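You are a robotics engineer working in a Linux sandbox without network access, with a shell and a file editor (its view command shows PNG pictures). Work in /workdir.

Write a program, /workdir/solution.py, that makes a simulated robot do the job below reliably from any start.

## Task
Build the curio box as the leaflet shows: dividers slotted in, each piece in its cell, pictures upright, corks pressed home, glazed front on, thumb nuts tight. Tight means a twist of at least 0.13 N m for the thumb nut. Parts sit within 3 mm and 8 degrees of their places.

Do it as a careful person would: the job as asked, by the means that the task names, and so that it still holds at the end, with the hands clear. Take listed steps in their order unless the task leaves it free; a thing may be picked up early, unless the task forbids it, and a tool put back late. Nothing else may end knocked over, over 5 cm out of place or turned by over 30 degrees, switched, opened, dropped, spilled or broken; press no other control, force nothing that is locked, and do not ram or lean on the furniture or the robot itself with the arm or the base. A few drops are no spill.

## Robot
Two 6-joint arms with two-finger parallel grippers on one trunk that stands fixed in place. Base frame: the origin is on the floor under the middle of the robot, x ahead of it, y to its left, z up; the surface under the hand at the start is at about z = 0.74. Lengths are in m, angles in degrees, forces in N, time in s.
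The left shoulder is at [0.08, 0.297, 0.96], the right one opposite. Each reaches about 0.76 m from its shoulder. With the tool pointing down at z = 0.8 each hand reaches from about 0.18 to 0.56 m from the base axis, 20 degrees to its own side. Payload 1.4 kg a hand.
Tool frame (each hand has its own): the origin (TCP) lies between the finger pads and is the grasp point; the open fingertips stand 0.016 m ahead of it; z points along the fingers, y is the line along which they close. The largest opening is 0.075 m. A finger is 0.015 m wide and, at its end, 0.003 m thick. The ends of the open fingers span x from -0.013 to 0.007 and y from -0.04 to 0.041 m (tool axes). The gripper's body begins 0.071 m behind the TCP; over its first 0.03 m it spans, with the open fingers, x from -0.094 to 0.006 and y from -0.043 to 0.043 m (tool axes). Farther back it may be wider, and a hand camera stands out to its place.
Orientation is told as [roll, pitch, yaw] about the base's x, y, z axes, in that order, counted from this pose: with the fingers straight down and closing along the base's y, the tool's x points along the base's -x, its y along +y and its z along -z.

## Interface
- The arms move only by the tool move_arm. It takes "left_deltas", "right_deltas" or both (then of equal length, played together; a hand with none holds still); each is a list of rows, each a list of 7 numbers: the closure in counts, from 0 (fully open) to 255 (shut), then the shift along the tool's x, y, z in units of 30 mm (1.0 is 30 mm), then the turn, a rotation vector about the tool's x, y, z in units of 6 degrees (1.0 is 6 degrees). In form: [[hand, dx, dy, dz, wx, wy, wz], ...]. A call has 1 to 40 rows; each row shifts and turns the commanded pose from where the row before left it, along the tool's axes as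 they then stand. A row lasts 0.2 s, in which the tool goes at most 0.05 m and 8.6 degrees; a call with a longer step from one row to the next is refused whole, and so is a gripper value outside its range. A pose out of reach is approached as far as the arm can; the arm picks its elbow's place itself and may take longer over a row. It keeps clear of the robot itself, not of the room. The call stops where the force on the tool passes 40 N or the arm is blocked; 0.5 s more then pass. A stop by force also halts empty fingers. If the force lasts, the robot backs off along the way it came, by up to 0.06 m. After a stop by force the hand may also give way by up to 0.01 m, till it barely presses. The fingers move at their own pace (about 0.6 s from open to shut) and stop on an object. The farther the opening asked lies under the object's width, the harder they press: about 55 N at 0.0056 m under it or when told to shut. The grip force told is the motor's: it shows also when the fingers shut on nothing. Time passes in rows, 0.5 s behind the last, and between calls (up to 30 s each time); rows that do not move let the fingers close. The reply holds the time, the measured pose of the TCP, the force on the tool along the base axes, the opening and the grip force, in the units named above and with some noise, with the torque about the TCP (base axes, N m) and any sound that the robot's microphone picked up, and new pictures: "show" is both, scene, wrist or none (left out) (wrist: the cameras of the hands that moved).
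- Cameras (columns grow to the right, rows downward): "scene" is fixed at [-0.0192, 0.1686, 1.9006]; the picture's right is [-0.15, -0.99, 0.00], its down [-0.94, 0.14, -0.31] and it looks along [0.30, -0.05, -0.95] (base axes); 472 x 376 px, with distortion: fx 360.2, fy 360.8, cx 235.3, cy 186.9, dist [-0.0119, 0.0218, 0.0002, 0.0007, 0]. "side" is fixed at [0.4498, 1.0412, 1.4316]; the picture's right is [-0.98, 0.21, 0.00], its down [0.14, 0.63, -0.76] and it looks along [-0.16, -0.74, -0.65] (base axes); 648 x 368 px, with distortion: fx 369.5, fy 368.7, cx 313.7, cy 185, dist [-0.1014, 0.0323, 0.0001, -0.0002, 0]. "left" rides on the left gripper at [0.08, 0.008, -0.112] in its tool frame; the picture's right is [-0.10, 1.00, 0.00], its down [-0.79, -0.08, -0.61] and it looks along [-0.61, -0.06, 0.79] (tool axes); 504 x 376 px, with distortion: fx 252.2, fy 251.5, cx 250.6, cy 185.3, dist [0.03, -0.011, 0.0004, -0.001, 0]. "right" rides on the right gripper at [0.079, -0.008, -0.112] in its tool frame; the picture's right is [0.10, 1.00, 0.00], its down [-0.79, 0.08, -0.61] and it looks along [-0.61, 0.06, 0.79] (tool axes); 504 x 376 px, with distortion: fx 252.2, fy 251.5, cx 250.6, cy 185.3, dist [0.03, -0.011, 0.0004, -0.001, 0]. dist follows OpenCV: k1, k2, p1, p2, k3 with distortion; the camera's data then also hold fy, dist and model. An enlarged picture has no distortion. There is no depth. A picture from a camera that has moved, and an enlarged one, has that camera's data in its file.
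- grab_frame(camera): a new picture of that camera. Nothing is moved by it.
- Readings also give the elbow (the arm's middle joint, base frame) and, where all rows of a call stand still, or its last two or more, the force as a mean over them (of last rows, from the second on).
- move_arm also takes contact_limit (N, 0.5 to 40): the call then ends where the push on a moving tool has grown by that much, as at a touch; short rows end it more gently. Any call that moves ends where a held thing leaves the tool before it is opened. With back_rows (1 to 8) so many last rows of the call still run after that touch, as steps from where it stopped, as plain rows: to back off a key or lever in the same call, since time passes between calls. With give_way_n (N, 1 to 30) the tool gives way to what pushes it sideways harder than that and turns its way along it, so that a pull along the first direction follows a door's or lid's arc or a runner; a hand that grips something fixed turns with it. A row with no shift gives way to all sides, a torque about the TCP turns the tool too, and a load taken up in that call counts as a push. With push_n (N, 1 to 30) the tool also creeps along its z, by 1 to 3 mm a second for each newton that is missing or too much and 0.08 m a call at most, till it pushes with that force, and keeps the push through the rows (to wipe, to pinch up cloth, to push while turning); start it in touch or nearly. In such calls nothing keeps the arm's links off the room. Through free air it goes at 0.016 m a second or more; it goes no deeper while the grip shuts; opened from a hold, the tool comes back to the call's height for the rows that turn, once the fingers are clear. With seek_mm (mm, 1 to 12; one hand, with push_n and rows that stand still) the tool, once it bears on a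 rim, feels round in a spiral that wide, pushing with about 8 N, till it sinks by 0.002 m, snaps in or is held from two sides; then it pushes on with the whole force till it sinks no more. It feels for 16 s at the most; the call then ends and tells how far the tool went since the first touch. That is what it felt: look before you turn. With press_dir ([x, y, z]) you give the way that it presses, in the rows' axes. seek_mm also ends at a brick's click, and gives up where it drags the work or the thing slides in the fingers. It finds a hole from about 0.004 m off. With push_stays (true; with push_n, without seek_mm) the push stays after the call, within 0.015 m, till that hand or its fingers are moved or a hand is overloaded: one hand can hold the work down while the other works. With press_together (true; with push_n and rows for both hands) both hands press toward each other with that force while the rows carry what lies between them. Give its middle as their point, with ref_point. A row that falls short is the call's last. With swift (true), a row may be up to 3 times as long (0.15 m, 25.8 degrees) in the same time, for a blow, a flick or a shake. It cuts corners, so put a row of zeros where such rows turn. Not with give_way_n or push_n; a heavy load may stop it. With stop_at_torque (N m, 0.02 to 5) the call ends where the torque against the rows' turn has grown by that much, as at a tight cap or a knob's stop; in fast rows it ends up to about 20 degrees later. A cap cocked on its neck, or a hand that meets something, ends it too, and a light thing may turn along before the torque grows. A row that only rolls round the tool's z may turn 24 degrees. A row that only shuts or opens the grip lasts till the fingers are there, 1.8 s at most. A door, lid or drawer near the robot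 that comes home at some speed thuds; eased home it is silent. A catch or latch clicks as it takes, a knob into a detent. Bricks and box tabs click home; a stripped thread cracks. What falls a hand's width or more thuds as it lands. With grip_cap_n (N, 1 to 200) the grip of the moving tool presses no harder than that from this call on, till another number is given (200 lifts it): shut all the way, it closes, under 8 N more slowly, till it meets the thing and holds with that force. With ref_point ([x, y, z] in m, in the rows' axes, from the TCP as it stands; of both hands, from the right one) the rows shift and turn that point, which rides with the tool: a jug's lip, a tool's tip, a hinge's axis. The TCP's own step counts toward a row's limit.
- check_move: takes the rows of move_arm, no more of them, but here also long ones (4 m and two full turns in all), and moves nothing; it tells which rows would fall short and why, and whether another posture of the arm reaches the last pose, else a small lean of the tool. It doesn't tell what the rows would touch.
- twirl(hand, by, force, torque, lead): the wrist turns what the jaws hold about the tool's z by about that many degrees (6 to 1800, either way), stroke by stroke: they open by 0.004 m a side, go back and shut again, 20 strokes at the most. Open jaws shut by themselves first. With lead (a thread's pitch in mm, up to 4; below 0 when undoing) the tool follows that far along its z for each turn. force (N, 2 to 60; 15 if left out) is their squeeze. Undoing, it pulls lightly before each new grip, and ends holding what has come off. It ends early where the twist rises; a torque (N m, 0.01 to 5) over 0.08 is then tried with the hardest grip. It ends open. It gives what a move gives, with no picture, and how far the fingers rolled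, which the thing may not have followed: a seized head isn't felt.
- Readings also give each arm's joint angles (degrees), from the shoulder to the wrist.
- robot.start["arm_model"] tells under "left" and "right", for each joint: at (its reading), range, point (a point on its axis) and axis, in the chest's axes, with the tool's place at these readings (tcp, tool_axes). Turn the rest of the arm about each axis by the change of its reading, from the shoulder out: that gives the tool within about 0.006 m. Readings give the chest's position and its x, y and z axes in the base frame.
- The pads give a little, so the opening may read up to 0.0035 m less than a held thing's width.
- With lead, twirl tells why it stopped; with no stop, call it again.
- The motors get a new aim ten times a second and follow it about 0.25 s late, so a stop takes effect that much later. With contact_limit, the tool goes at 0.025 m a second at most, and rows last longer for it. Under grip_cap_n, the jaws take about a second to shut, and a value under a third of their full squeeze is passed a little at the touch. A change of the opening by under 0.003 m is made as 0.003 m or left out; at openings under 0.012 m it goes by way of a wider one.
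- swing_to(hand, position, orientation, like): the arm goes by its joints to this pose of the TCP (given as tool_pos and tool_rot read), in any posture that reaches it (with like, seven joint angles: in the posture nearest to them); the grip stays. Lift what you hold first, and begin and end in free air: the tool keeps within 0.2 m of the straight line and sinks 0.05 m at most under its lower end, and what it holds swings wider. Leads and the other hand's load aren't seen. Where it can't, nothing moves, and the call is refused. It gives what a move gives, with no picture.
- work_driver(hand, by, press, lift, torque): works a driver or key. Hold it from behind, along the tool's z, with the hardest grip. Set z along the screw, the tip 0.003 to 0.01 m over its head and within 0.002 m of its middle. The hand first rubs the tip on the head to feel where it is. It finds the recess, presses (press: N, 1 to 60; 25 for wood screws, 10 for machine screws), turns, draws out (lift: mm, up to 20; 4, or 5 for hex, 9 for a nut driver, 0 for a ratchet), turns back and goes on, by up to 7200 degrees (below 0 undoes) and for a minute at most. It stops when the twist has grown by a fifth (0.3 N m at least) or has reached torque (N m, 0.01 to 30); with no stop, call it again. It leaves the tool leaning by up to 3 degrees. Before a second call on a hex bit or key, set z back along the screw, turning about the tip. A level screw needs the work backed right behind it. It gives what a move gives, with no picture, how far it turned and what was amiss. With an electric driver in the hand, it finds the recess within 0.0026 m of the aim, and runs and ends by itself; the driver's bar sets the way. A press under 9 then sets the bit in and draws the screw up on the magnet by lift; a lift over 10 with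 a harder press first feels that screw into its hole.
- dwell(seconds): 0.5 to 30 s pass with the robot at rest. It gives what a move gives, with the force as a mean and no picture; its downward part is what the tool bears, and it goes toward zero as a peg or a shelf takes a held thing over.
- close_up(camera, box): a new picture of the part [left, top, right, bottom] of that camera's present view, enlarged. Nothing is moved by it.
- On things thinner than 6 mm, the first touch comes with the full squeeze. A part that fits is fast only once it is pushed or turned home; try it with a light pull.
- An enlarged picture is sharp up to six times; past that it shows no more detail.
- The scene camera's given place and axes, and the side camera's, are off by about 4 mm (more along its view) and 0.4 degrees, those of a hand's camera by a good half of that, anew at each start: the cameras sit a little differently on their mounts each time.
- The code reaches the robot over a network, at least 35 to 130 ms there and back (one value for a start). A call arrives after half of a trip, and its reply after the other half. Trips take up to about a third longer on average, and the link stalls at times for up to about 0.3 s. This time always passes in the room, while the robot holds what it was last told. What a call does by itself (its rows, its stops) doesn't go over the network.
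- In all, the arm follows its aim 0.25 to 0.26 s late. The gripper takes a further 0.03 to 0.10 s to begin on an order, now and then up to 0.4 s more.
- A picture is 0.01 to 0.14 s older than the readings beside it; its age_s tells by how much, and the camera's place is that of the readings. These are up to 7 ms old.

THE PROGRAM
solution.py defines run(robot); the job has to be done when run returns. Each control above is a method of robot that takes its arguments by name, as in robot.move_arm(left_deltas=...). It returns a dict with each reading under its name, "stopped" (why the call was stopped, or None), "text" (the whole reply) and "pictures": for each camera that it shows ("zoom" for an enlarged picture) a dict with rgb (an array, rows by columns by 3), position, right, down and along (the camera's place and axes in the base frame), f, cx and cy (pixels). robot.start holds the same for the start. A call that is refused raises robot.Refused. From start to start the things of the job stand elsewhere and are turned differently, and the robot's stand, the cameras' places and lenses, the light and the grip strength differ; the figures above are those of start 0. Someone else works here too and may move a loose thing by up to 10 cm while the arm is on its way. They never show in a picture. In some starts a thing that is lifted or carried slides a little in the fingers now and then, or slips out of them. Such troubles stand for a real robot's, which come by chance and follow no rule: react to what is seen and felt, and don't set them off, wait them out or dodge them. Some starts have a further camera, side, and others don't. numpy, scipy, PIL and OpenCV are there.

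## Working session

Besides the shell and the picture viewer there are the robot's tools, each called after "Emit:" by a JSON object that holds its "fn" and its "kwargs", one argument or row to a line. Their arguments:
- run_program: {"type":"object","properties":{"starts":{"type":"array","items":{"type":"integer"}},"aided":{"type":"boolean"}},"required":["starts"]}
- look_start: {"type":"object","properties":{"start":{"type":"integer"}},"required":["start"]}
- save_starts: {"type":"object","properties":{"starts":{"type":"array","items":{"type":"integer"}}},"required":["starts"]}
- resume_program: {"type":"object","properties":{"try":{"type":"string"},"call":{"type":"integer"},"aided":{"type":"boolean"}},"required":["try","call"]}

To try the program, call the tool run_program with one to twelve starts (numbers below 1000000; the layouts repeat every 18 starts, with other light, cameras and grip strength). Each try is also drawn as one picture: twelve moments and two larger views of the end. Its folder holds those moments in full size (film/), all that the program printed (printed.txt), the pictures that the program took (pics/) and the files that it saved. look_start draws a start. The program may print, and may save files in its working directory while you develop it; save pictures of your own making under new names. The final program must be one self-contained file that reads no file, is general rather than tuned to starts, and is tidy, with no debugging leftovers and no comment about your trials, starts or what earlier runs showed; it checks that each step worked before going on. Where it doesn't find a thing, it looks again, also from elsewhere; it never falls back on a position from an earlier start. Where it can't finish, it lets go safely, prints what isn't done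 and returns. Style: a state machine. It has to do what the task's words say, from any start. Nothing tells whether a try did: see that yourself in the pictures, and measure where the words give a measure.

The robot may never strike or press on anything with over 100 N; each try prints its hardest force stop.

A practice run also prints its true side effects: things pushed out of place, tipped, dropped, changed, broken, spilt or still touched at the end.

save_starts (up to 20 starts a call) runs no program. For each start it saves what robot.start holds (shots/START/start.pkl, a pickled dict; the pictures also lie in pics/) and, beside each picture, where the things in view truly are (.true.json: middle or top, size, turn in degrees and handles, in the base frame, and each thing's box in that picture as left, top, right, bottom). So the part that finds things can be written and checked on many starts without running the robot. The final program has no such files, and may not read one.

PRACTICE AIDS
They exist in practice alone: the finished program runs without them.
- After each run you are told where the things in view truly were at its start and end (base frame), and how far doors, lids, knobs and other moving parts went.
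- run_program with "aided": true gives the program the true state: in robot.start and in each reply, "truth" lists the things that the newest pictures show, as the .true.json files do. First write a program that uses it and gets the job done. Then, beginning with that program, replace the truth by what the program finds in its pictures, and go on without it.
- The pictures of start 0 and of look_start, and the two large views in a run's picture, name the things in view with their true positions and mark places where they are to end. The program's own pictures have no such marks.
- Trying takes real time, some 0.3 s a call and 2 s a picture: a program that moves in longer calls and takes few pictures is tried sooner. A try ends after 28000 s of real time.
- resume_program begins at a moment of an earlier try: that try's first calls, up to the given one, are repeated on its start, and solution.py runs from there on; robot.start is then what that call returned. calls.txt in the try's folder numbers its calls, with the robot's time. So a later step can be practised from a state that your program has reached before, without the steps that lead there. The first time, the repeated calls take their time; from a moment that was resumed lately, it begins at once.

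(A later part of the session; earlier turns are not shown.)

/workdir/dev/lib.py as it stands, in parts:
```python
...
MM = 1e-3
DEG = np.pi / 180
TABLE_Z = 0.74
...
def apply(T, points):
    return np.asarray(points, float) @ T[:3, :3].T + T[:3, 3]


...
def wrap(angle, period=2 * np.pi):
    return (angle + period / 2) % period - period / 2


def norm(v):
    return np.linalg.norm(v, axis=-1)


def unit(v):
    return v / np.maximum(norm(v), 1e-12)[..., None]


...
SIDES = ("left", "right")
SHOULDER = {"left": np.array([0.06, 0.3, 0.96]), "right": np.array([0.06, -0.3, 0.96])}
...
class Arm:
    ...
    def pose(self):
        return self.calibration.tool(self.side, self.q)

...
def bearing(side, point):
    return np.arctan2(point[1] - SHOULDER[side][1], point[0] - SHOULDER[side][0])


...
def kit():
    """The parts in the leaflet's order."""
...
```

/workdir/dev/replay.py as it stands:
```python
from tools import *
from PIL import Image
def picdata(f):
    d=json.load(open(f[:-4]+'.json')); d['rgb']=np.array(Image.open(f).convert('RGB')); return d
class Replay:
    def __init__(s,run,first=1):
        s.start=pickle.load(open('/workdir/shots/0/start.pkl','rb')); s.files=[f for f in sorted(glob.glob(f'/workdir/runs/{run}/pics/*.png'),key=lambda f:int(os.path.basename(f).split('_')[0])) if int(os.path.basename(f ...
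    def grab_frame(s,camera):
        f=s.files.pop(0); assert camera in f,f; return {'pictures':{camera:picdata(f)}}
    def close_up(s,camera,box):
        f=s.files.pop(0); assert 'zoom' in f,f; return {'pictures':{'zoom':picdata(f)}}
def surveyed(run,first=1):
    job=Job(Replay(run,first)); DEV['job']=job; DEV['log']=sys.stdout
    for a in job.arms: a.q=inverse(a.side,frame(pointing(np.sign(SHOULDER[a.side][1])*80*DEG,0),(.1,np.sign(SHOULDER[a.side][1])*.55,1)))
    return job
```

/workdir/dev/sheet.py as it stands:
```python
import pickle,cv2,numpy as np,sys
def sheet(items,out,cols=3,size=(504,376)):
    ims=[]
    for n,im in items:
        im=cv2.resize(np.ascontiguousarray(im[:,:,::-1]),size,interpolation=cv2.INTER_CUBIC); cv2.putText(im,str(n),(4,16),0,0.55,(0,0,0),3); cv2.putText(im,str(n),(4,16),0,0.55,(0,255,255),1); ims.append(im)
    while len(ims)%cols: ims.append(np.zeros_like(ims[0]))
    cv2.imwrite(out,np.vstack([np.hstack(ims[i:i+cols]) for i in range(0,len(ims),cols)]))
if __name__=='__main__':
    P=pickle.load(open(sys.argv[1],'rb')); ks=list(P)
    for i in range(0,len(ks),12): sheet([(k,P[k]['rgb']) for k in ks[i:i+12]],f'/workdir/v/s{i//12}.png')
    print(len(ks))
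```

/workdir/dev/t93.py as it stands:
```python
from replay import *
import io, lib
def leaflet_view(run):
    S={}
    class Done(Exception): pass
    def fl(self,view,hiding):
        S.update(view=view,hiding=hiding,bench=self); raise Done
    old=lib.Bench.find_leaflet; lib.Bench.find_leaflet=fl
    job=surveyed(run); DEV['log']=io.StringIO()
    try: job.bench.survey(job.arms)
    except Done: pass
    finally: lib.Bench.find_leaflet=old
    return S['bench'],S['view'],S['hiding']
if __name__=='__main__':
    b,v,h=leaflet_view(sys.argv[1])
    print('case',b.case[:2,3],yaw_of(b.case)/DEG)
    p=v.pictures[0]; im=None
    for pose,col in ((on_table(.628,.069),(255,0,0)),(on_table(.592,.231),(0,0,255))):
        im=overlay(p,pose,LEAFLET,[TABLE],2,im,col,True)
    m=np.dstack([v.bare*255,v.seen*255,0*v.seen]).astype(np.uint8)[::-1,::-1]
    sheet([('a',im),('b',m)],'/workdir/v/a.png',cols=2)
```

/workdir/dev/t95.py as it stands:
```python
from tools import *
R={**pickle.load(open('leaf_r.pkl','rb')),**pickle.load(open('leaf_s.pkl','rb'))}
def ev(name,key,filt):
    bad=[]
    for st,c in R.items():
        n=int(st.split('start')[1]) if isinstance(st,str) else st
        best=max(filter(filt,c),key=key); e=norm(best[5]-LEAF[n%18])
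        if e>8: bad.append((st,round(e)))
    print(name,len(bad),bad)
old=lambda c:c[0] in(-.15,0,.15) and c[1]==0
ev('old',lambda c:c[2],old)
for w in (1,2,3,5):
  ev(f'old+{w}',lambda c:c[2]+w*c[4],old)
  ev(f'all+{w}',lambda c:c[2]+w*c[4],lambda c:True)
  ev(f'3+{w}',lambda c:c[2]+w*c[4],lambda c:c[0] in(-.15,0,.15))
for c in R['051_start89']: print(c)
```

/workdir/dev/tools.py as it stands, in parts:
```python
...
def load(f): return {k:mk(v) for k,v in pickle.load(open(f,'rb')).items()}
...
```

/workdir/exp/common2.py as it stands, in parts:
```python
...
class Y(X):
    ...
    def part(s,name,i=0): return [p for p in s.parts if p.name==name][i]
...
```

View /workdir/v/a.png

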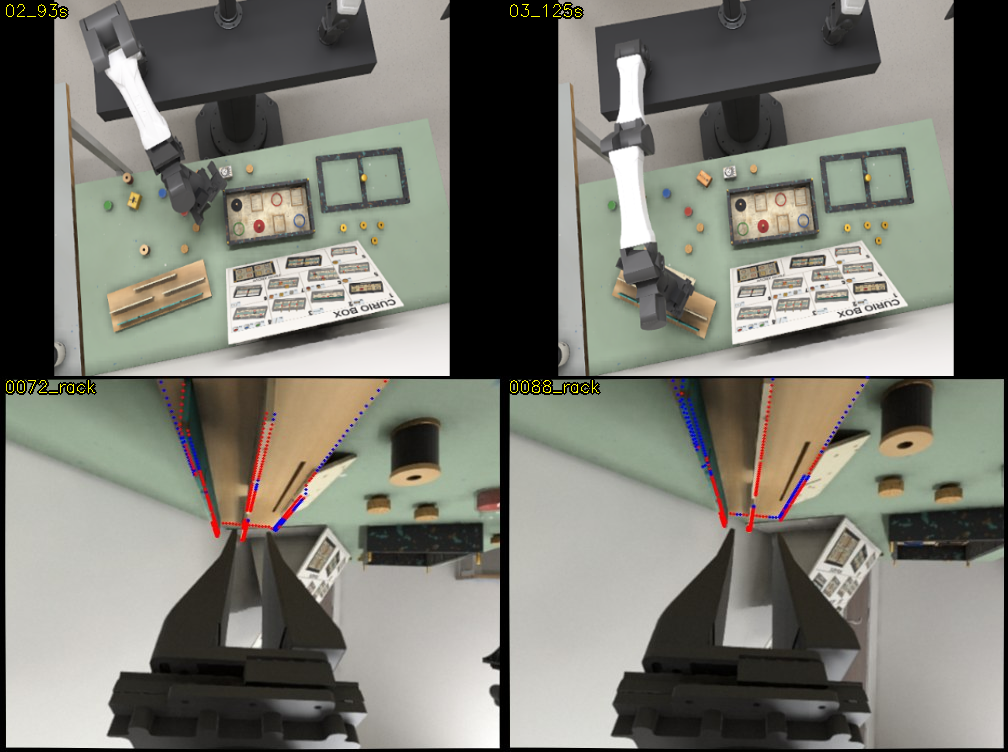

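```bash
cd /workdir/dev && python3 - <<'E'
s=open('replay.py').read()
s=s.replace("DEV['log']=sys.stdout\n","DEV['log']=sys.stdout\n    job.bench.camera=os.path.basename(job.robot.files[0])[:-4].split('_')[1]\n")
open('replay.py','w').write(s)
E
time python3 t94.py r; python3 t95.py
```

```text
old 60 [('050_start57', 46), ('050_start58', 8), ('050_start67', 14), ('050_start68', 10), ('050_start69', 16), ('051_start57', 46), ('051_start58', 8), ('051_start67', 14), ('051_start69', 16), ('051_start73', 26), ('051_start80', 16), ('051_start88', 91), ('051_start89', 175), (1003, 12), (1004, 13), (1005, 14), (1006, 92), (1007, 10), (1009, 29), (1011, 47), (1016, 16), (1022, 11), (1023, 14), (1024, 91), (1025, 9), (1027, 21), (1029, 44), (1034, 16), (1039, 12), (1040, 11), (1041, 15), (1042, 91), (1043, 8), (1045, 23), (1047, 43), (1048, 8), (1049, 116), (1051, 9), (1052, 17), (1057, 12), (1058, 9), (1060, 92), (1061, 9), (1063, 27), (1070, 15), (1075, 10), (1076, 9), (1077, 14), (1078, 92), (1079, 170), (1081, 26), (1083, 44), (1084, 8), (1087, 9), (1088, 18), (1094, 11), (1095, 15), (1096, 91), (1097, 11), (1099, 184)]
old+1 58 [('050_start57', 46), ('050_start58', 8), ('050_start67', 14), ('050_start68', 10), ('050_start69', 16), ('051_start57', 46), ('051_start58', 8), ('051_start67', 14), ('051_start69', 16), ('051_start73', 26), ('051_start80', 16), ('051_start88', 91), ('051_start89', 9), (1003, 12), (1004, 13), (1005, 14), (1006, 92), (1007, 10), (1009, 29), (1011, 47), (1016, 16), (1022, 11), (1023, 14), (1024, 91), (1025, 9), (1027, 21), (1029, 44), (1034, 16), (1039, 12), (1040, 11), (1041, 15), (1042, 91), (1043, 8), (1045, 23), (1047, 43), (1048, 8), (1051, 9), (1052, 17), (1057, 12), (1058, 9), (1060, 92), (1061, 9), (1063, 27), (1070, 15), (1075, 12), (1076, 9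), (1077, 14), (1078, 92), (1079, 20), (1081, 26), (1083, 44), (1087, 9), (1088, 18), (1094, 11), (1095, 15), (1096, 91), (1097, 11), (1099, 17)]
all+1 55 [('050_start57', 46), ('050_start58', 8), ('050_start67', 14), ('050_start68', 10), ('050_start69', 16), ('051_start57', 46), ('051_start58', 8), ('051_start67', 14), ('051_start69', 16), ('051_start73', 27), ('051_start80', 16), ('051_start88', 91), (1003, 12), (1004, 13), (1005, 14), (1006, 92), (1009, 29), (1011, 46), (1016, 16), (1022, 11), (1023, 14), (1024, 91), (1025, 9), (1027, 21), (1029, 44), (1034, 16), (1039, 12), (1040, 11), (1041, 15), (1042, 91), (1043, 9), (1045, 26), (1047, 42), (1051, 9), (1052, 17), (1057, 12), (1058, 9), (1060, 92), (1061, 10), (1063, 27), (1070, 15), (1075, 12), (1076, 9), (1077, 14), (1078, 92), (1079, 8), (1081, 26), (1083, 44), (1087, 9), (1088, 18), (1094, 11), (1095, 15), (1096, 91), (1097, 11), (1099, 28)]
3+1 55 [('050_start57', 46), ('050_start58', 8), ('050_start67', 14), ('050_start68', 10), ('050_start69', 16), ('051_start57', 46), ('051_start58', 8), ('051_start67', 14), ('051_start69', 16), ('051_start73', 27), ('051_start80', 16), ('051_start88', 91), (1003, 12), (1004, 13), (1005, 14), (1006, 92), (1009, 29), (1011, 46), (1016, 16), (1022, 11), (1023, 14), (1024, 91), (1025, 9), (1027, 21), (1029, 44), (1034, 16), (1039, 12), (1040, 11), (1041, 15), (1042, 91), (1043, 9), (1045, 26), (1047, 43), (1051, 9), (1052, 17), (1057, 12), (1058, 9), (1060, 92), (1061, 9), (1063, 27), (1070, 15), (1075, 12), (1076, 9), (1077, 14), (1078, 92), (1079, 8), (1081, 26), (1083, 44), (1087, 9), (1088, 18), (1094, 11), (1095, 15), (1096, 91), (1097, 11), (1099, 28)]
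old+2 58 [('050_start57', 46), ('050_start58', 8), ('050_start67', 14), ('050_start68', 10), ('050_start69', 16), ('051_start57', 46), ('051_start58', 8), ('051_start67', 14), ('051_start69', 16), ('051_start73', 26), ('051_start80', 16), ('051_start88', 91), ('051_start89', 9), (1003, 12), (1004, 13), (1005, 14), (1006, 92), (1007, 10), (1009, 29), (1011, 47), (1016, 16), (1022, 11), (1023, 14), (1024, 91), (1025, 9), (1027, 21), (1029, 44), (1034, 16), (1039, 12), (1040, 11), (1041, 15), (1042, 91), (1043, 8), (1045, 23), (1047, 43), (1048, 8), (1051, 9), (1052, 17), (1057, 12), (1058, 9), (1060, 92), (1061, 9), (1063, 27), (1070, 15), (1075, 12), (1076, 9), (1077, 14), (1078, 92), (1079, 27), (1081, 26), (1083, 44), (1087, 9), (1088, 18), (1094, 11), (1095, 15), (1096, 91), (1097, 11), (1099, 19)]
all+2 55 [('050_start57', 46), ('050_start58', 8), ('050_start67', 14), ('050_start68', 10), ('050_start69', 16), ('051_start57', 46), ('051_start58', 8), ('051_start67', 14), ('051_start69', 16), ('051_start73', 27), ('051_start80', 16), ('051_start88', 91), (1003, 12), (1004, 13), (1005, 14), (1006, 92), (1009, 29), (1011, 46), (1016, 16), (1022, 11), (1023, 14), (1024, 91), (1025, 9), (1027, 21), (1029, 44), (1034, 16), (1039, 12), (1040, 11), (1041, 15), (1042, 91), (1043, 9), (1045, 26), (1047, 42), (1051, 9), (1052, 17), (1057, 12), (1058, 9), (1060, 92), (1061, 10), (1063, 27), (1070, 15), (1075, 12), (1076, 9), (1077, 14), (1078, 92), (1079, 8), (1081, 26), (1083, 44), (1087, 9), (1088, 18), (1094, 11), (1095, 15), (1096, 91), (1097, 11), (1099, 28)]
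3+2 55 [('050_start57', 46), ('050_start58', 8), ('050_start67', 14), ('050_start68', 10), ('050_start69', 16), ('051_start57', 46), ('051_start58', 8), ('051_start67', 14), ('051_start69', 16), ('051_start73', 27), ('051_start80', 16), ('051_start88', 91), (1003, 12), (1004, 13), (1005, 14), (1006, 92), (1009, 29), (1011, 46), (1016, 16), (1022, 11), (1023, 14), (1024, 91), (1025, 9), (1027, 21), (1029, 44), (1034, 16), (1039, 12), (1040, 11), (1041, 15), (1042, 91), (1043, 9), (1045, 26), (1047, 43), (1051, 9), (1052, 17), (1057, 12), (1058, 9), (1060, 92), (1061, 9), (1063, 27), (1070, 15), (1075, 12), (1076, 9), (1077, 14), (1078, 92), (1079, 8), (1081, 26), (1083, 44), (1087, 9), (1088, 18), (1094, 11), (1095, 15), (1096, 91), (1097, 11), (1099, 28)]
old+3 58 [('050_start57', 46), ('050_start58', 8), ('050_start67', 14), ('050_start68', 10), ('050_start69', 16), ('051_start57', 46), ('051_start58', 8), ('051_start67', 14), ('051_start69', 16), ('051_start73', 26), ('051_start80', 16), ('051_start88', 91), ('051_start89', 9), (1003, 12), (1004, 13), (1005, 14), (1006, 92), (1007, 10), (1009, 29), (1011, 47), (1016, 16), (1022, 11), (1023, 14), (1024, 91), (1025, 9), (1027, 21), (1029, 44), (1034, 16), (1039, 12), (1040, 11), (1041, 15), (1042, 91), (1043, 8), (1045, 23), (1047, 43), (1048, 8), (1051, 9), (1052, 17), (1057, 12), (1058, 9), (1060, 92), (1061, 9), (1063, 27), (1070, 15), (1075, 12), (1076, 9), (1077, 14), (1078, 92), (1079, 27), (1081, 26), (1083, 44), (1087, 9), (1088, 18), (1094, 11), (1095, 15), (1096, 91), (1097, 11), (1099, 19)]
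all+3 55 [('050_start57', 46), ('050_start58', 8), ('050_start67', 14), ('050_start68', 10), ('050_start69', 16), ('051_start57', 46), ('051_start58', 8), ('051_start67', 14), ('051_start69', 16), ('051_start73', 27), ('051_start80', 16), ('051_start88', 91), (1003, 12), (1004, 13), (1005, 14), (1006, 92), (1009, 29), (1011, 46), (1016, 16), (1022, 11), (1023, 14), (1024, 91), (1025, 9), (1027, 21), (1029, 44), (1034, 16), (1039, 12), (1040, 11), (1041, 15), (1042, 91), (1043, 9), (1045, 26), (1047, 42), (1051, 9), (1052, 17), (1057, 12), (1058, 9), (1060, 92), (1061, 10), (1063, 27), (1070, 15), (1075, 12), (1076, 9), (1077, 14), (1078, 92), (1079, 8), (1081, 26), (1083, 44), (1087, 9), (1088, 18), (1094, 11), (1095, 15), (1096, 91), (1097, 11), (1099, 28)]
3+3 55 [('050_start57', 46), ('050_start58', 8), ('050_start67', 14), ('050_start68', 10), ('050_start69', 16), ('051_start57', 46), ('051_start58', 8), ('051_start67', 14), ('051_start69', 16), ('051_start73', 27), ('051_start80', 16), ('051_start88', 91), (1003, 12), (1004, 13), (1005, 14), (1006, 92), (1009, 29), (1011, 46), (1016, 16), (1022, 11), (1023, 14), (1024, 91), (1025, 9), (1027, 21), (1029, 44), (1034, 16), (1039, 12), (1040, 11), (1041, 15), (1042, 91), (1043, 9), (1045, 26), (1047, 43), (1051, 9), (1052, 17), (1057, 12), (1058, 9), (1060, 92), (1061, 9), (1063, 27), (1070, 15), (1075, 12), (1076, 9), (1077, 14), (1078, 92), (1079, 8), (1081, 26), (1083, 44), (1087, 9), (1088, 18), (1094, 11), (1095, 15), (1096, 91), (1097, 11), (1099, 28)]
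old+5 58 [('050_start57', 46), ('050_start58', 8), ('050_start67', 14), ('050_start68', 10), ('050_start69', 16), ('051_start57', 46), ('051_start58', 8), ('051_start67', 14), ('051_start69', 16), ('051_start73', 26), ('051_start80', 16), ('051_start88', 91), ('051_start89', 22), (1003, 12), (1004, 13), (1005, 14), (1006, 92), (1007, 10), (1009, 29), (1011, 47), (1016, 16), (1022, 11), (1023, 14), (1024, 91), (1025, 9), (1027, 21), (1029, 44), (1034, 16), (1039, 12), (1040, 11), (1041, 15), (1042, 91), (1043, 8), (1045, 23), (1047, 43), (1048, 8), (1051, 9), (1052, 17), (1057, 12), (1058, 9), (1060, 92), (1061, 9), (1063, 27), (1070, 15), (1075, 12), (1076, 9), (1077, 14), (1078, 92), (1079, 27), (1081, 26), (1083, 44), (1087, 9), (1088, 18), (1094, 11), (1095, 15), (1096, 91), (1097, 11), (1099, 19)]
all+5 55 [('050_start57', 46), ('050_start58', 8), ('050_start67', 14), ('050_start68', 10), ('050_start69', 16), ('051_start57', 46), ('051_start58', 8), ('051_start67', 14), ('051_start69', 16), ('051_start73', 27), ('051_start80', 16), ('051_start88', 91), (1003, 12), (1004, 13), (1005, 14), (1006, 92), (1009, 29), (1011, 46), (1016, 16), (1022, 11), (1023, 14), (1024, 91), (1025, 9), (1027, 21), (1029, 44), (1034, 16), (1039, 12), (1040, 11), (1041, 15), (1042, 91), (1043, 9), (1045, 26), (1047, 42), (1051, 9), (1052, 17), (1057, 12), (1058, 9), (1060, 92), (1061, 10), (1063, 27), (1070, 15), (1075, 12), (1076, 9), (1077, 14), (1078, 92), (1079, 8), (1081, 26), (1083, 44), (1087, 9), (1088, 18), (1094, 11), (1095, 15), (1096, 91), (1097, 11), (1099, 28)]
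3+5 55 [('050_start57', 46), ('050_start58', 8), ('050_start67', 14), ('050_start68', 10), ('050_start69', 16), ('051_start57', 46), ('051_start58', 8), ('051_start67', 14), ('051_start69', 16), ('051_start73', 27), ('051_start80', 16), ('051_start88', 91), (1003, 12), (1004, 13), (1005, 14), (1006, 92), (1009, 29), (1011, 46), (1016, 16), (1022, 11), (1023, 14), (1024, 91), (1025, 9), (1027, 21), (1029, 44), (1034, 16), (1039, 12), (1040, 11), (1041, 15), (1042, 91), (1043, 9), (1045, 26), (1047, 43), (1051, 9), (1052, 17), (1057, 12), (1058, 9), (1060, 92), (1061, 9), (1063, 27), (1070, 15), (1075, 12), (1076, 9), (1077, 14), (1078, 92), (1079, 8), (1081, 26), (1083, 44), (1087, 9), (1088, 18), (1094, 11), (1095, 15), (1096, 91), (1097, 11), (1099, 28)]
(-0.15, 0, np.float64(0.7254901960784313), 153, 0.7699630856513977, array([151.4, -52.6]))
(-0.15, -0.02, np.float64(0.7302631578947368), 152, 0.7688173055648804, array([151.4, -53.6]))
(-0.15, 0.02, np.float64(0.6422018348623854), 109, 0.7975434064865112, array([134.7, -48.6]))
(-0.075, 0, np.float64(0.6444444444444445), 180, 0.8413901925086975, array([150.7,  27.6]))
(-0.075, -0.02, np.float64(0.7), 180, 0.827397882938385, array([150.9,   8.8]))
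(-0.075, 0.02, np.float64(0.7), 180, 0.863489031791687, array([150.5,  57.6]))
(0, 0, np.float64(0.681592039800995), 201, 0.9364281892776489, array([115.8, 109.7]))
(0, -0.02, np.float64(0.6722222222222223), 180, 0.8998568654060364, array([116. ,  67.2]))
(0, 0.02, np.float64(0.8316326530612245), 196, 0.9735483527183533, array([107., 124.]))
(0.075, 0, np.float64(0.6081081081081081), 148, 0.9524163603782654, array([106.1, 139.4]))
(0.075, -0.02, np.float64(0.7702702702702703), 148, 0.9736306071281433, array([106.8, 123.7]))
(0.075, 0.02, np.float64(0.7204968944099379), 161, 0.9411325454711914, array([113.9, 156. ]))
(0.15, 0, np.float64(0.6081081081081081), 148, 0.9524163603782654, array([106.1, 139.4]))
(0.15, -0.02, np.float64(0.7702702702702703), 148, 0.9736306071281433, array([106.8, 123.7]))
(0.15, 0.02, np.float64(0.7204968944099379), 161, 0.9411325454711914, array([113.9, 156. ]))
real	1m32.146s
user	1m25.936s
sys	0m2.047s
```

```bash
cd /workdir && python3 dev/show.py 051_start73 0870 0877 0881; cat src/p9_insert.py src/pa_fasten.py
```

```text
3


# ---------------------------------------------------------------------------------------------
# Feeding a held part into its place

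class Insertion:
    """Guides a held part by sight. Poses called `relative` are told from the part's goal.

    For a large part, the other arm is the `helper`: its camera shows from the side how the part hangs in the fingers.
    """
    SPOTS = np.array([(0, 0, 0), (-0.8, 0, 0), (0.8, 0, 0), (0, -0.7, 0), (0, 0.7, 0), (-1.6, 0, 0), (1.6, 0, 0)])
    RISE = 6

    def __init__(self, bench, arm, helper, part, held, goal):
        self.bench, self.arm, self.helper, self.part, self.held, self.goal = bench, arm, helper, part, held, goal
        self.depth, self.bias, self.tool = part.entry - part.goal[2, 3], np.zeros(6), arm.pose
        self.fixes = {}

    def tool_at(self, relative):
        return self.goal @ relative @ inv(self.held)

    def helper_pose(self, terrain):
        """The pose from which the other hand has the best view of the part, clear of the working arm."""
        arm, helper, part = self.arm, self.helper, self.part
        busy = cKDTree(np.vstack([body_points(arm, arm.angles(self.tool_at(at(z=z)))) for z in (0, 0.04, 0.09)]))
        marks = apply(raised(self.goal, self.depth), part.outline[::1 + len(part.outline) // 60])
        holder = (self.tool_at(at(z=self.depth)), arm.hand()[1] + [WRIST, CAMERA])
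        face = self.goal[:3, 1] if part.kind == "divider" else UP
        options = []
        for yaw, lean, distance, row in itertools.product(np.arange(0, 131, 15) * np.sign(SHOULDER[arm.side][1]),
                                                          (0, 12, 24, 36, 48), (0.29, 0.33, 0.38), (-0.15, -0.36)):
            pose = looking_at(helper, marks.mean(0), pointing(yaw * DEG, lean * DEG), distance, row)
            q, camera = helper.angles(pose), pose @ helper.calibration.mounts[helper.side]
            if helper.slack(q) < 6 * DEG or camera[0, 3] < 0.15:
                continue
            body = body_points(helper, q)
            if terrain.clearance(body - UP * 0.02, 12) and busy.query(body[::3])[0].min() > 0.085 + 0.01 * min(part.tries, 3):
                local, rays = apply(inv(camera), marks), marks - camera[:3, 3]
                seen = np.mean((np.abs(local[:, :2] / local[:, 2:]) < [0.93, 0.7]).all(1)
                               & (cast([holder, helper.hand(pose)], camera[:3, 3], rays)[1] > 1))
                options.append((seen**2 * min(abs(unit(rays.mean(0)) @ face), 0.55) / distance**0.5, pose))
        note("helper", len(options), max([o[0] for o in options] + [0]))  #D
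        return max(options, key=lambda option: option[0])[1] if options else None

    def sight(self, arm, hiding):
        """Like the bench's sight. Where the camera is too low to show the case, the last correction holds."""
        picture, tool = self.bench.sight(arm, hiding, self.fixes.get(arm))
        self.fixes[arm] = tool @ inv(arm.pose)
        return picture, tool

    def look(self, wide=False):
        """The part's relative pose."""
        picture, self.tool = self.sight(self.arm, [(self.arm.pose @ self.held, self.part.bulk)])
        if not self.part.small:
            self.fit_large(picture, wide)
        elif wide:
            pose = self.tool @ self.held
            fit = self.bench.close_fit(self.arm, picture, self.tool, self.part, pose, [0.002, 0.0005, 0.002, 0.01, 0.03, 0.01])
            note("  in hand", fit.score, inv(self.tool) @ fit.pose @ inv(self.held))  #D
            if fit.score > 0.6 and np.abs(apply(fit.pose, self.part.points) - apply(pose, self.part.points)).max() > 1.2 * MM:
                self.held = inv(self.tool) @ fit.pose
        relative = inv(self.goal) @ self.tool @ self.held
        note("  look", relative, self.bench.score, self.arm.force)  #D
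        return relative

    def fit_large(self, picture, wide):
        """Measures how a large part hangs in the fingers."""
        bench, part, tool = self.bench, self.part, self.tool
        pictures, holder = [picture], (tool, self.arm.hand()[1] + [CAMERA])
        scenery = [TABLE, (bench.case, bench.marks()), holder]
        if self.helper:
            side, stand = self.sight(self.helper, [holder, (tool @ self.held, part.bulk)])
            pictures.insert(0, close_up(bench.robot, self.helper.side, side, part.around(tool @ self.held, [1.1, 1.1, 1.4])))
            scenery.append(self.helper.hand(stand))

        def fitted(pose, **search):
            return Fit(pictures, pose, part.solids, scenery, [0.004, 0.0005, 0.004, 0.01, 0.05, 0.004], axes=tool,
                       blind=part.kind == "divider", **search)

        held = part.pinched(self.held, self.held[1, :3].round())
        fit = fitted(tool @ held)
        turned = [tool @ frame(rot_y(angle * DEG)) @ held for angle in (-12, -9, -6, -4, -2, 2, 4, 6, 9, 12)]
        for reach, enough in ((14, 1.0 if wide else 0.7), (70, 0.6)):
            if fit.score <= enough:
                fit = max(fit, fitted(tool @ held, reach=reach, variants=turned), key=lambda fit: fit.score)
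        if part.kind == "divider" and fit.score < 0.88:
            slid = [fitted(fit.pose @ at(x * MM)) for x in (-9, -6, -3, 3, 6, 9)]
            fit = max([fit] + [other for other in slid if other.score > fit.score + 0.02], key=lambda fit: fit.score)
        note("  large", fit.score, fit.count, inv(tool) @ fit.pose @ inv(self.held))  #D
        DEV["fit"] = fit  #D
        if fit.score < 0.6: keep("large", pictures[0], fit, scenery)  #D
        if fit.score > 0.4:
            self.held = inv(tool) @ fit.pose

    def align(self, wanted, probes, tolerance):
        """Comes down again and again, learning the arm's error, till the probes are where `wanted` puts them."""
        rounds = [(1.0, 0.01)] * (not self.bias.any()) + [(gain, 0) for gain in (0.8, 0.6, 0.5, 0.5, 0.4, 0.4, 0.4)]
        for gain, height in rounds:
            target = raised(self.tool_at(wanted), height)
            self.arm.come_down(target, self.bias)
            reached = self.look()
            if (np.abs(apply(reached, probes) - apply(wanted, probes)) < np.multiply(tolerance, MM)).all():
                break
            self.bias += (self.arm.angles(target) - self.arm.angles(self.tool)) * gain
        return reached

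    def command(self, poses):
        self.arm.swing(*(self.arm.angles(self.tool_at(relative)) + self.bias for relative in poses))

    def drop_in(self):
        """Lowers the part into its seat, starting a little elsewhere each time it bears on the rim. Tells whether it is in."""
        arm, kind = self.arm, self.part.kind
        probes = np.array([(x, y, 0) for x, y in {"front": STUDS, "block": [(-15, -20), (15, 20)]}.get(kind, [(0, 0)])]) * MM

        def height():
            offsets = apply(self.look(), probes) - probes
            return offsets[:, 2].max() if np.abs(offsets[:, :2]).max() < 3.2 * MM else np.inf

        ahead, entered = rot_z(yaw_of(inv(self.held) @ frame(DOWN))), max(self.depth - 2 * MM, self.depth / 2)
        for x, y, _ in self.SPOTS * MM @ ahead.T:
            reached = self.align(at(x, y, self.depth + 4.5 * MM), probes, (0.5, 0.45, 2) if len(probes) == 1 else (0.65, 0.65, 2.5))
            arm.sink(reached[2, 3] - self.depth + 4.5 * MM)
            now = height()
            if now > entered:
                arm.wiggle(2 * MM, 1)
                now = height()
            for depth, limit in ((self.depth, 1.7), (2 * MM, 2.6), (3 * MM, 2.6)) if now < entered else ():
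                arm.sink(depth, 4)
                arm.wiggle(2 * MM, 1)
                if height() < min(limit * MM, entered):
                    return True
            if kind == "block" and 0.8 * MM < abs(now - self.depth) < 2.5 * MM:
                self.rest_on_rim(now)
            arm.line(raised(self.tool_at(at(x, y, self.depth)), 0.012), step=10 * MM)
        return False

    def rest_on_rim(self, height):
        """Corrects the part's distance from the camera, as it bears on the rim of its seat and seems to be at this height."""
        ray = self.held[:3, 3] - self.arm.calibration.mounts[self.arm.side][:3, 3]
        self.held = shifted(self.held, ray * 0.8 * (self.depth - height) / (self.tool[2, :3] @ ray))

    def slot_in(self):
        """Feeds a divider in, first the end near the hand, then the other one. Tells whether it is down."""
        grip, half = inv(self.held), self.part.points[:, 0].max()
        end = np.sign(grip[0, 3] if abs(grip[0, 3]) > 0.012 else grip[0, 0])
        ends = np.array([[end * half, 0, 0], [-end * half, 0, 0]])

        def posed(height, rise, near=0.0, far=0.0, back=0.0):
            """The near end at a height over the rim, the far end higher, each of them aside, and both drawn back (all in mm)."""
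            turn = rot_z(end * (near - far) * MM / 2 / half) @ rot_y(end * rise * MM / 2 / half)
            return at(end * (half + back * MM), near * MM, self.depth + height * MM) @ frame(turn) @ at(-end * half)

        def offsets():
            """How far each end is from the mouth of its groove, in mm."""
            return (apply(self.look(), ends) - ends - UP * self.depth) / MM

        def enters(index, aside):
            """Lowers one end into its groove, and moves it to and fro where it bears on the rim."""
            height, back = (-4, 0) if index == 0 else (-5 - self.RISE, 1.5)
            self.command([posed(height + above, self.RISE, aside, aside, back) for above in (4, 2, 0)])
            for amount in (3, 6, 9, 0):
                now = offsets()[:index + 1]
                if now[index, 2] < -1.5 - 0.5 * index or not amount:
                    return now[index, 2] < -1.5 and (np.abs(now[:, :2]) < 2.2).all()
                self.command([posed(height, self.RISE, aside + way * amount * (1 - index), aside + way * amount * (1 + index / 2), back)
                              for way in (0.5, 1, 1, 0, -0.5, -1, -1, 0, 0.5, 0)])

        for aside in (0, 0.5, -0.5):
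            self.align(posed(4, self.RISE, aside, aside), ends, [(0.8, 0.45, 2), (3, 0.8, 3)])
            if enters(0, aside) and enters(1, aside):
                break
            self.command([posed(height, self.RISE, aside, aside) for height in (0, 6, 12)])
        else:
            return False
        height = -4 - self.RISE / 2
        for _ in range(8):
            self.command([posed(height - step, 0) for step in (4, 8, 12)])
            now = offsets()[:, 2]
            if now.mean() > height - 2:
                if now.max() < 4 - self.depth / MM:
                    return True
                self.arm.wiggle(2 * MM)
            height = now.mean()
        return False


# ---------------------------------------------------------------------------------------------
# Pressing a cork and screwing a nut

def press_cork(bench, arm, target):
    """Presses with the shut fingertips, which `target` sets on the cork. Tells whether the cork has gone home."""
    bias = np.zeros(6)
    arm.line(raised(target, 0.016))
    for gain in (1.0, 0.7, 0.5):
        arm.come_down(raised(target, 0.005), bias)
        bias += (arm.angles(raised(target, 0.005)) - arm.angles(bench.sight(arm)[1])) * gain

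    def bear(forces, pause):
        arm.swing(*(arm.leaning(arm.angles(target) + bias, FINGERTIP, -UP * force) for force in forces), pause=pause)

    def height_under(*forces):
        bear(forces, 2)
        tool = bench.sight(arm)[1]
        note("  press", forces[-1], (apply(inv(target), apply(tool, FINGERTIP)) - FINGERTIP) / MM, (apply(tool, FINGERTIP)[2] - TABLE_Z) / MM, arm.force, bench.score, true_of("cork", tool))  #D
        return (apply(tool, FINGERTIP)[2] - TABLE_Z) / MM

    snaps, before = arm.heard, height_under(0, 3, 6, 8)
    bear((12, 16, 20, 23, 26, 28), 3)
    note("  pressed", arm.force)  #D
    after = height_under(22, 16, 10, 6)
    arm.line(raised(target, 0.01), raised(target, HOVER))
    note("  snaps", arm.heard - snaps)  #D
    return arm.heard > snaps or after < min(before - 0.9, CORK_HOME + 17.5) or after < CORK_HOME + 16.6


class Screwing:
    """Screws a nut down in strokes. Each goes clockwise through `angle` from the tool's pose `start`."""
    PITCH, NEAR, STEP, TIGHT = 0.8, 1.4, 6 * DEG, 0.2

    def __init__(self, bench, arm, nut, grip):
        cost, start, self.angle = stroke(arm, nut.pose, grip, bench.terrain(nut))
        note("  stroke", cost, self.angle / DEG, inv(start) @ arm.pose)  #D
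        if cost == np.inf:
            raise Trouble("there is no room to turn it")
        self.bench, self.arm, self.nut, self.start = bench, arm, nut, inv(nut.pose) @ start
        self.height, self.bias, self.free = NUT_CAUGHT, np.zeros(6), []

    def nut_at(self, lift=0.0):
        return raised(self.bench.case @ self.nut.goal, (self.height + lift - NUT_CAUGHT) * MM)

    def tool_at(self, angle, lift=0.0):
        return self.nut_at(lift) @ at(yaw=-angle) @ self.start

    def arc(self, first, last, lift, bias):
        angles = np.linspace(first, last, int(abs(last - first) / (7.5 * DEG)) + 2)[1:]
        return [self.arm.angles(self.tool_at(angle, lift)) + bias for angle in angles]

    def back(self):
        """Opens the jaws and turns back."""
        self.arm.jaws(NUT_OPENING)
        self.arm.swing(*self.arc(self.angle, 0, 2, self.bias), *self.arc(0, 0, 0, self.bias))

    def measure(self):
        """Measures the nut's height and how far the open jaws are off it. Tells whether the nut is seen on its stud."""
        bench, arm = self.bench, self.arm
        picture, tool = bench.sight(arm)
        fit = bench.close_fit(arm, picture, tool, self.nut, self.nut_at(), [0.0005, 0.0005, 0.003] + [0.002] * 3, np.eye(3), depths=())
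        note("  nut", self.height, (fit.pose[2, 3] - TABLE_Z) / MM, fit.score, inv(self.nut_at()) @ fit.pose, "tool", inv(self.tool_at(0)) @ tool, bench.score)  #D
        seen = fit.score > 0.45 and gap_xy(fit.pose, self.nut_at()) < 2.5 * MM
        if seen:
            self.height = np.clip((self.height + (fit.pose[2, 3] - TABLE_Z) / MM) / 2, NUT_SEATED - 0.5, NUT_CAUGHT + 0.5)
        self.bias += (arm.angles(self.tool_at(0)) - arm.angles(tool)) * 0.5
        lack = inv(tool) @ self.tool_at(0)
        bench.follow_case(arm, tool, 0.3)
        if norm(lack[:3, 3]) > 3 * MM:
            arm.nudge(arm.pose @ lack)
        return seen

    def grasp(self):
        """Shuts the jaws with the hardest grip. Tells whether they hold the nut."""
        self.arm.jaws(0, grip_cap_n=200)
        return 14 * MM < self.arm.width < 22 * MM

    def turn(self):
        """One stroke, in small steps once the nut is nearly down. Tells whether it is tight."""
        arm, twists = self.arm, []
        steps = int(self.angle / self.STEP) if self.height < NUT_SEATED + self.NEAR else 2
        for first, last in itertools.pairwise(np.linspace(0, self.angle, steps + 1)):
            arm.swing(*self.arc(first, last, -2, 0))
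            twists.append(arm.torque[2])
            if steps > 2 and len(twists) > 1 and np.mean(twists[-2:]) > np.median(self.free or [0.06]) + self.TIGHT:
                note("  tight", np.array(twists) * 100, self.free)  #D
                return True
        note("  twists", np.array(twists) * 100, arm.force, arm.width / MM)  #D
        self.free += twists * (steps == 2)
        self.height = max(self.height - self.PITCH * self.angle / (2 * np.pi), NUT_SEATED - 0.5)
        return False
```

```bash
cd /workdir/dev && cat > t95.py <<'E'
from tools import *
R={**pickle.load(open('leaf_r.pkl','rb')),**pickle.load(open('leaf_s.pkl','rb'))}
lay=lambda st:(int(st.split('start')[1]) if isinstance(st,str) else st)%18
M={l:np.median([max(c,key=lambda c:c[2]+2*c[4])[5] for st,c in R.items() if lay(st)==l],axis=0) for l in range(18)}
def ev(name,key,filt):
    bad=[]
    for st,c in R.items():
        best=max(filter(filt,c),key=key); e=norm(best[5]-M[lay(st)])
        if e>8: bad.append((st,round(e)))
    print(name,len(bad),bad)
old=lambda c:c[0] in(-.15,0,.15) and c[1]==0
ev('old',lambda c:c[2],old)
for w in (1,2,4):
  ev(f'3+{w}',lambda c:c[2]+w*c[4],lambda c:c[0] in(-.15,0,.15))
print({l:m.round().tolist() for l,m in M.items()})
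E
python3 t95.py
```

```text
old 4 [('051_start89', 182), (1049, 111), (1079, 176), (1099, 207)]
3+1 2 [(1007, 9), (1045, 13)]
3+2 2 [(1007, 9), (1045, 13)]
3+4 2 [(1007, 9), (1045, 13)]
{0: [104.0, 48.0], 1: [102.0, 148.0], 2: [100.0, 46.0], 3: [136.0, 16.0], 4: [114.0, 107.0], 5: [101.0, 45.0], 6: [101.0, 72.0], 7: [118.0, 56.0], 8: [88.0, 29.0], 9: [118.0, 56.0], 10: [116.0, 83.0], 11: [107.0, 80.0], 12: [99.0, 79.0], 13: [88.0, 41.0], 14: [109.0, 60.0], 15: [125.0, 62.0], 16: [105.0, 164.0], 17: [107.0, 124.0]}
```

View /workdir/v/a.png

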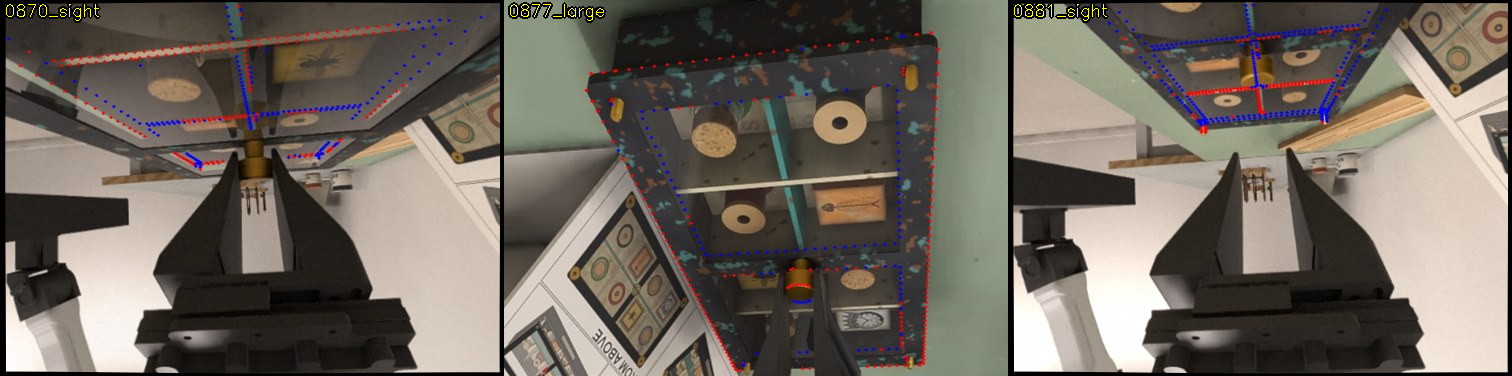

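```bash
cd /workdir && cat > dev/t96.py <<'E'
# all drags: variant and outcome
from tools import *
import re,os
P={p.name:p for p in kit()}
for f in sorted(glob.glob('/workdir/runs/0[45]*_start*/ck/*_drag.pkl')):
    d=pickle.load(open(f,'rb')); run=f.split('/')[3]; call=d['n']; r=d['route']; part=kit()[d['part']]; pose=d['parts'][d['part']]['pose']
    L=open(f'/workdir/runs/{run}/log.txt').read().split(f'== drag {part.name} call {call} ')[1].split('\n==')[0]
    pts=re.findall(r'(true|dragged) \(\[(\S+) (\S+) (\S+)\] (\S+)',L)
    tool=pose@r['touch']; side=SIDES[r['arm']]; way=(r['end']-pose)[:3,3]; ahead=bearing(side,pose[:3,3])
    aside=wrap(np.arctan2(-way[1],-way[0])-ahead)/DEG; lean=np.arccos(-tool[2,2])/DEG; roll=np.arctan2(tool[2,1],-tool[2,0])/DEG
    tip=apply(tool,[0,0,.016]); over=(tip-pose[:3,3])@unit(-way*[1,1,0])/MM
    mv=norm(np.array(pts[-1][1:3],float)-np.array(pts[0][1:3],float)) if len(pts)>1 else np.nan
    print(run,call,part.name,f'r {norm(pose[:2,3]-SHOULDER[side][:2])/MM:.0f} aside {aside:.0f} lean {lean:.0f} roll {roll:.0f} tip {over:.0f} z {(tip[2]-TABLE_Z)/MM:.0f} len {norm(way[:2])/MM:.0f} moved {mv:.0f}', pts[-1][4] if pts else '')
E
cd dev && python3 t96.py
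```

```text
043_start21 1188 fish block r 663 aside -3 lean 58 roll 60 tip 24 z 28 len 36 moved 32 0
043_start26 908 fish block r 617 aside 16 lean 58 roll 60 tip 29 z 27 len 19 moved 14 0
043_start34 471 blue jar r 706 aside -59 lean 58 roll -90 tip 14 z 26 len 76 moved 55 0
043_start34 492 blue jar r 674 aside -19 lean 58 roll -60 tip 16 z 24 len 41 moved 35 0
043_start34 958 bee block r 700 aside -2 lean 63 roll -90 tip 22 z 28 len 73 moved 66 0
043_start34 981 bee block r 633 aside -13 lean 58 roll -60 tip 20 z 30 len 38 moved 34 0
043_start35 951 watch block r 717 aside 18 lean 63 roll 90 tip 27 z 26 len 50 moved 43 0
043_start35 977 watch block r 676 aside 59 lean 63 roll 60 tip 22 z 31 len 76 moved 63 0
043_start35 1003 watch block r 647 aside 60 lean 58 roll -60 tip 28 z 26 len 41 moved 28 0
050_start59 410 green jar r 702 aside -3 lean 58 roll 60 tip 19 z 25 len 36 moved 29 0
050_start61 2172 thumb nut r 647 aside -21 lean 45 roll -60 tip 16 z 13 len 69 moved nan 
050_start66 1158 bee block r 702 aside -2 lean 63 roll -60 tip 28 z 29 len 36 moved 31 0
051_start58 1035 bee block r 744 aside -36 lean 63 roll -90 tip 10 z 28 len 33 moved 2 0
051_start58 1094 bee block r 742 aside -19 lean 63 roll -90 tip 11 z 28 len 35 moved 1 0
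051_start58 1150 bee block r 742 aside -16 lean 63 roll -90 tip 11 z 28 len 35 moved 1 0
051_start58 1208 bee block r 740 aside -19 lean 63 roll -90 tip 11 z 28 len 35 moved 1 0
051_start58 1267 bee block r 739 aside -18 lean 63 roll -90 tip 11 z 28 len 36 moved 2 0
051_start58 1323 bee block r 737 aside 41 lean 63 roll 90 tip 16 z 29 len 73 moved 6 0
051_start58 1364 bee block r 732 aside 41 lean 63 roll 90 tip 26 z 27 len 73 moved 54 0
051_start80 764 fish block r 617 aside 19 lean 63 roll 60 tip 28 z 29 len 33 moved 27 0
051_start88 398 blue jar r 702 aside -62 lean 63 roll -90 tip 14 z 26 len 74 moved 47 0
051_start88 428 blue jar r 671 aside -24 lean 63 roll -90 tip 15 z 25 len 55 moved 47 0
051_start88 867 bee block r 695 aside -23 lean 68 roll -90 tip 24 z 29 len 71 moved 63 0
```

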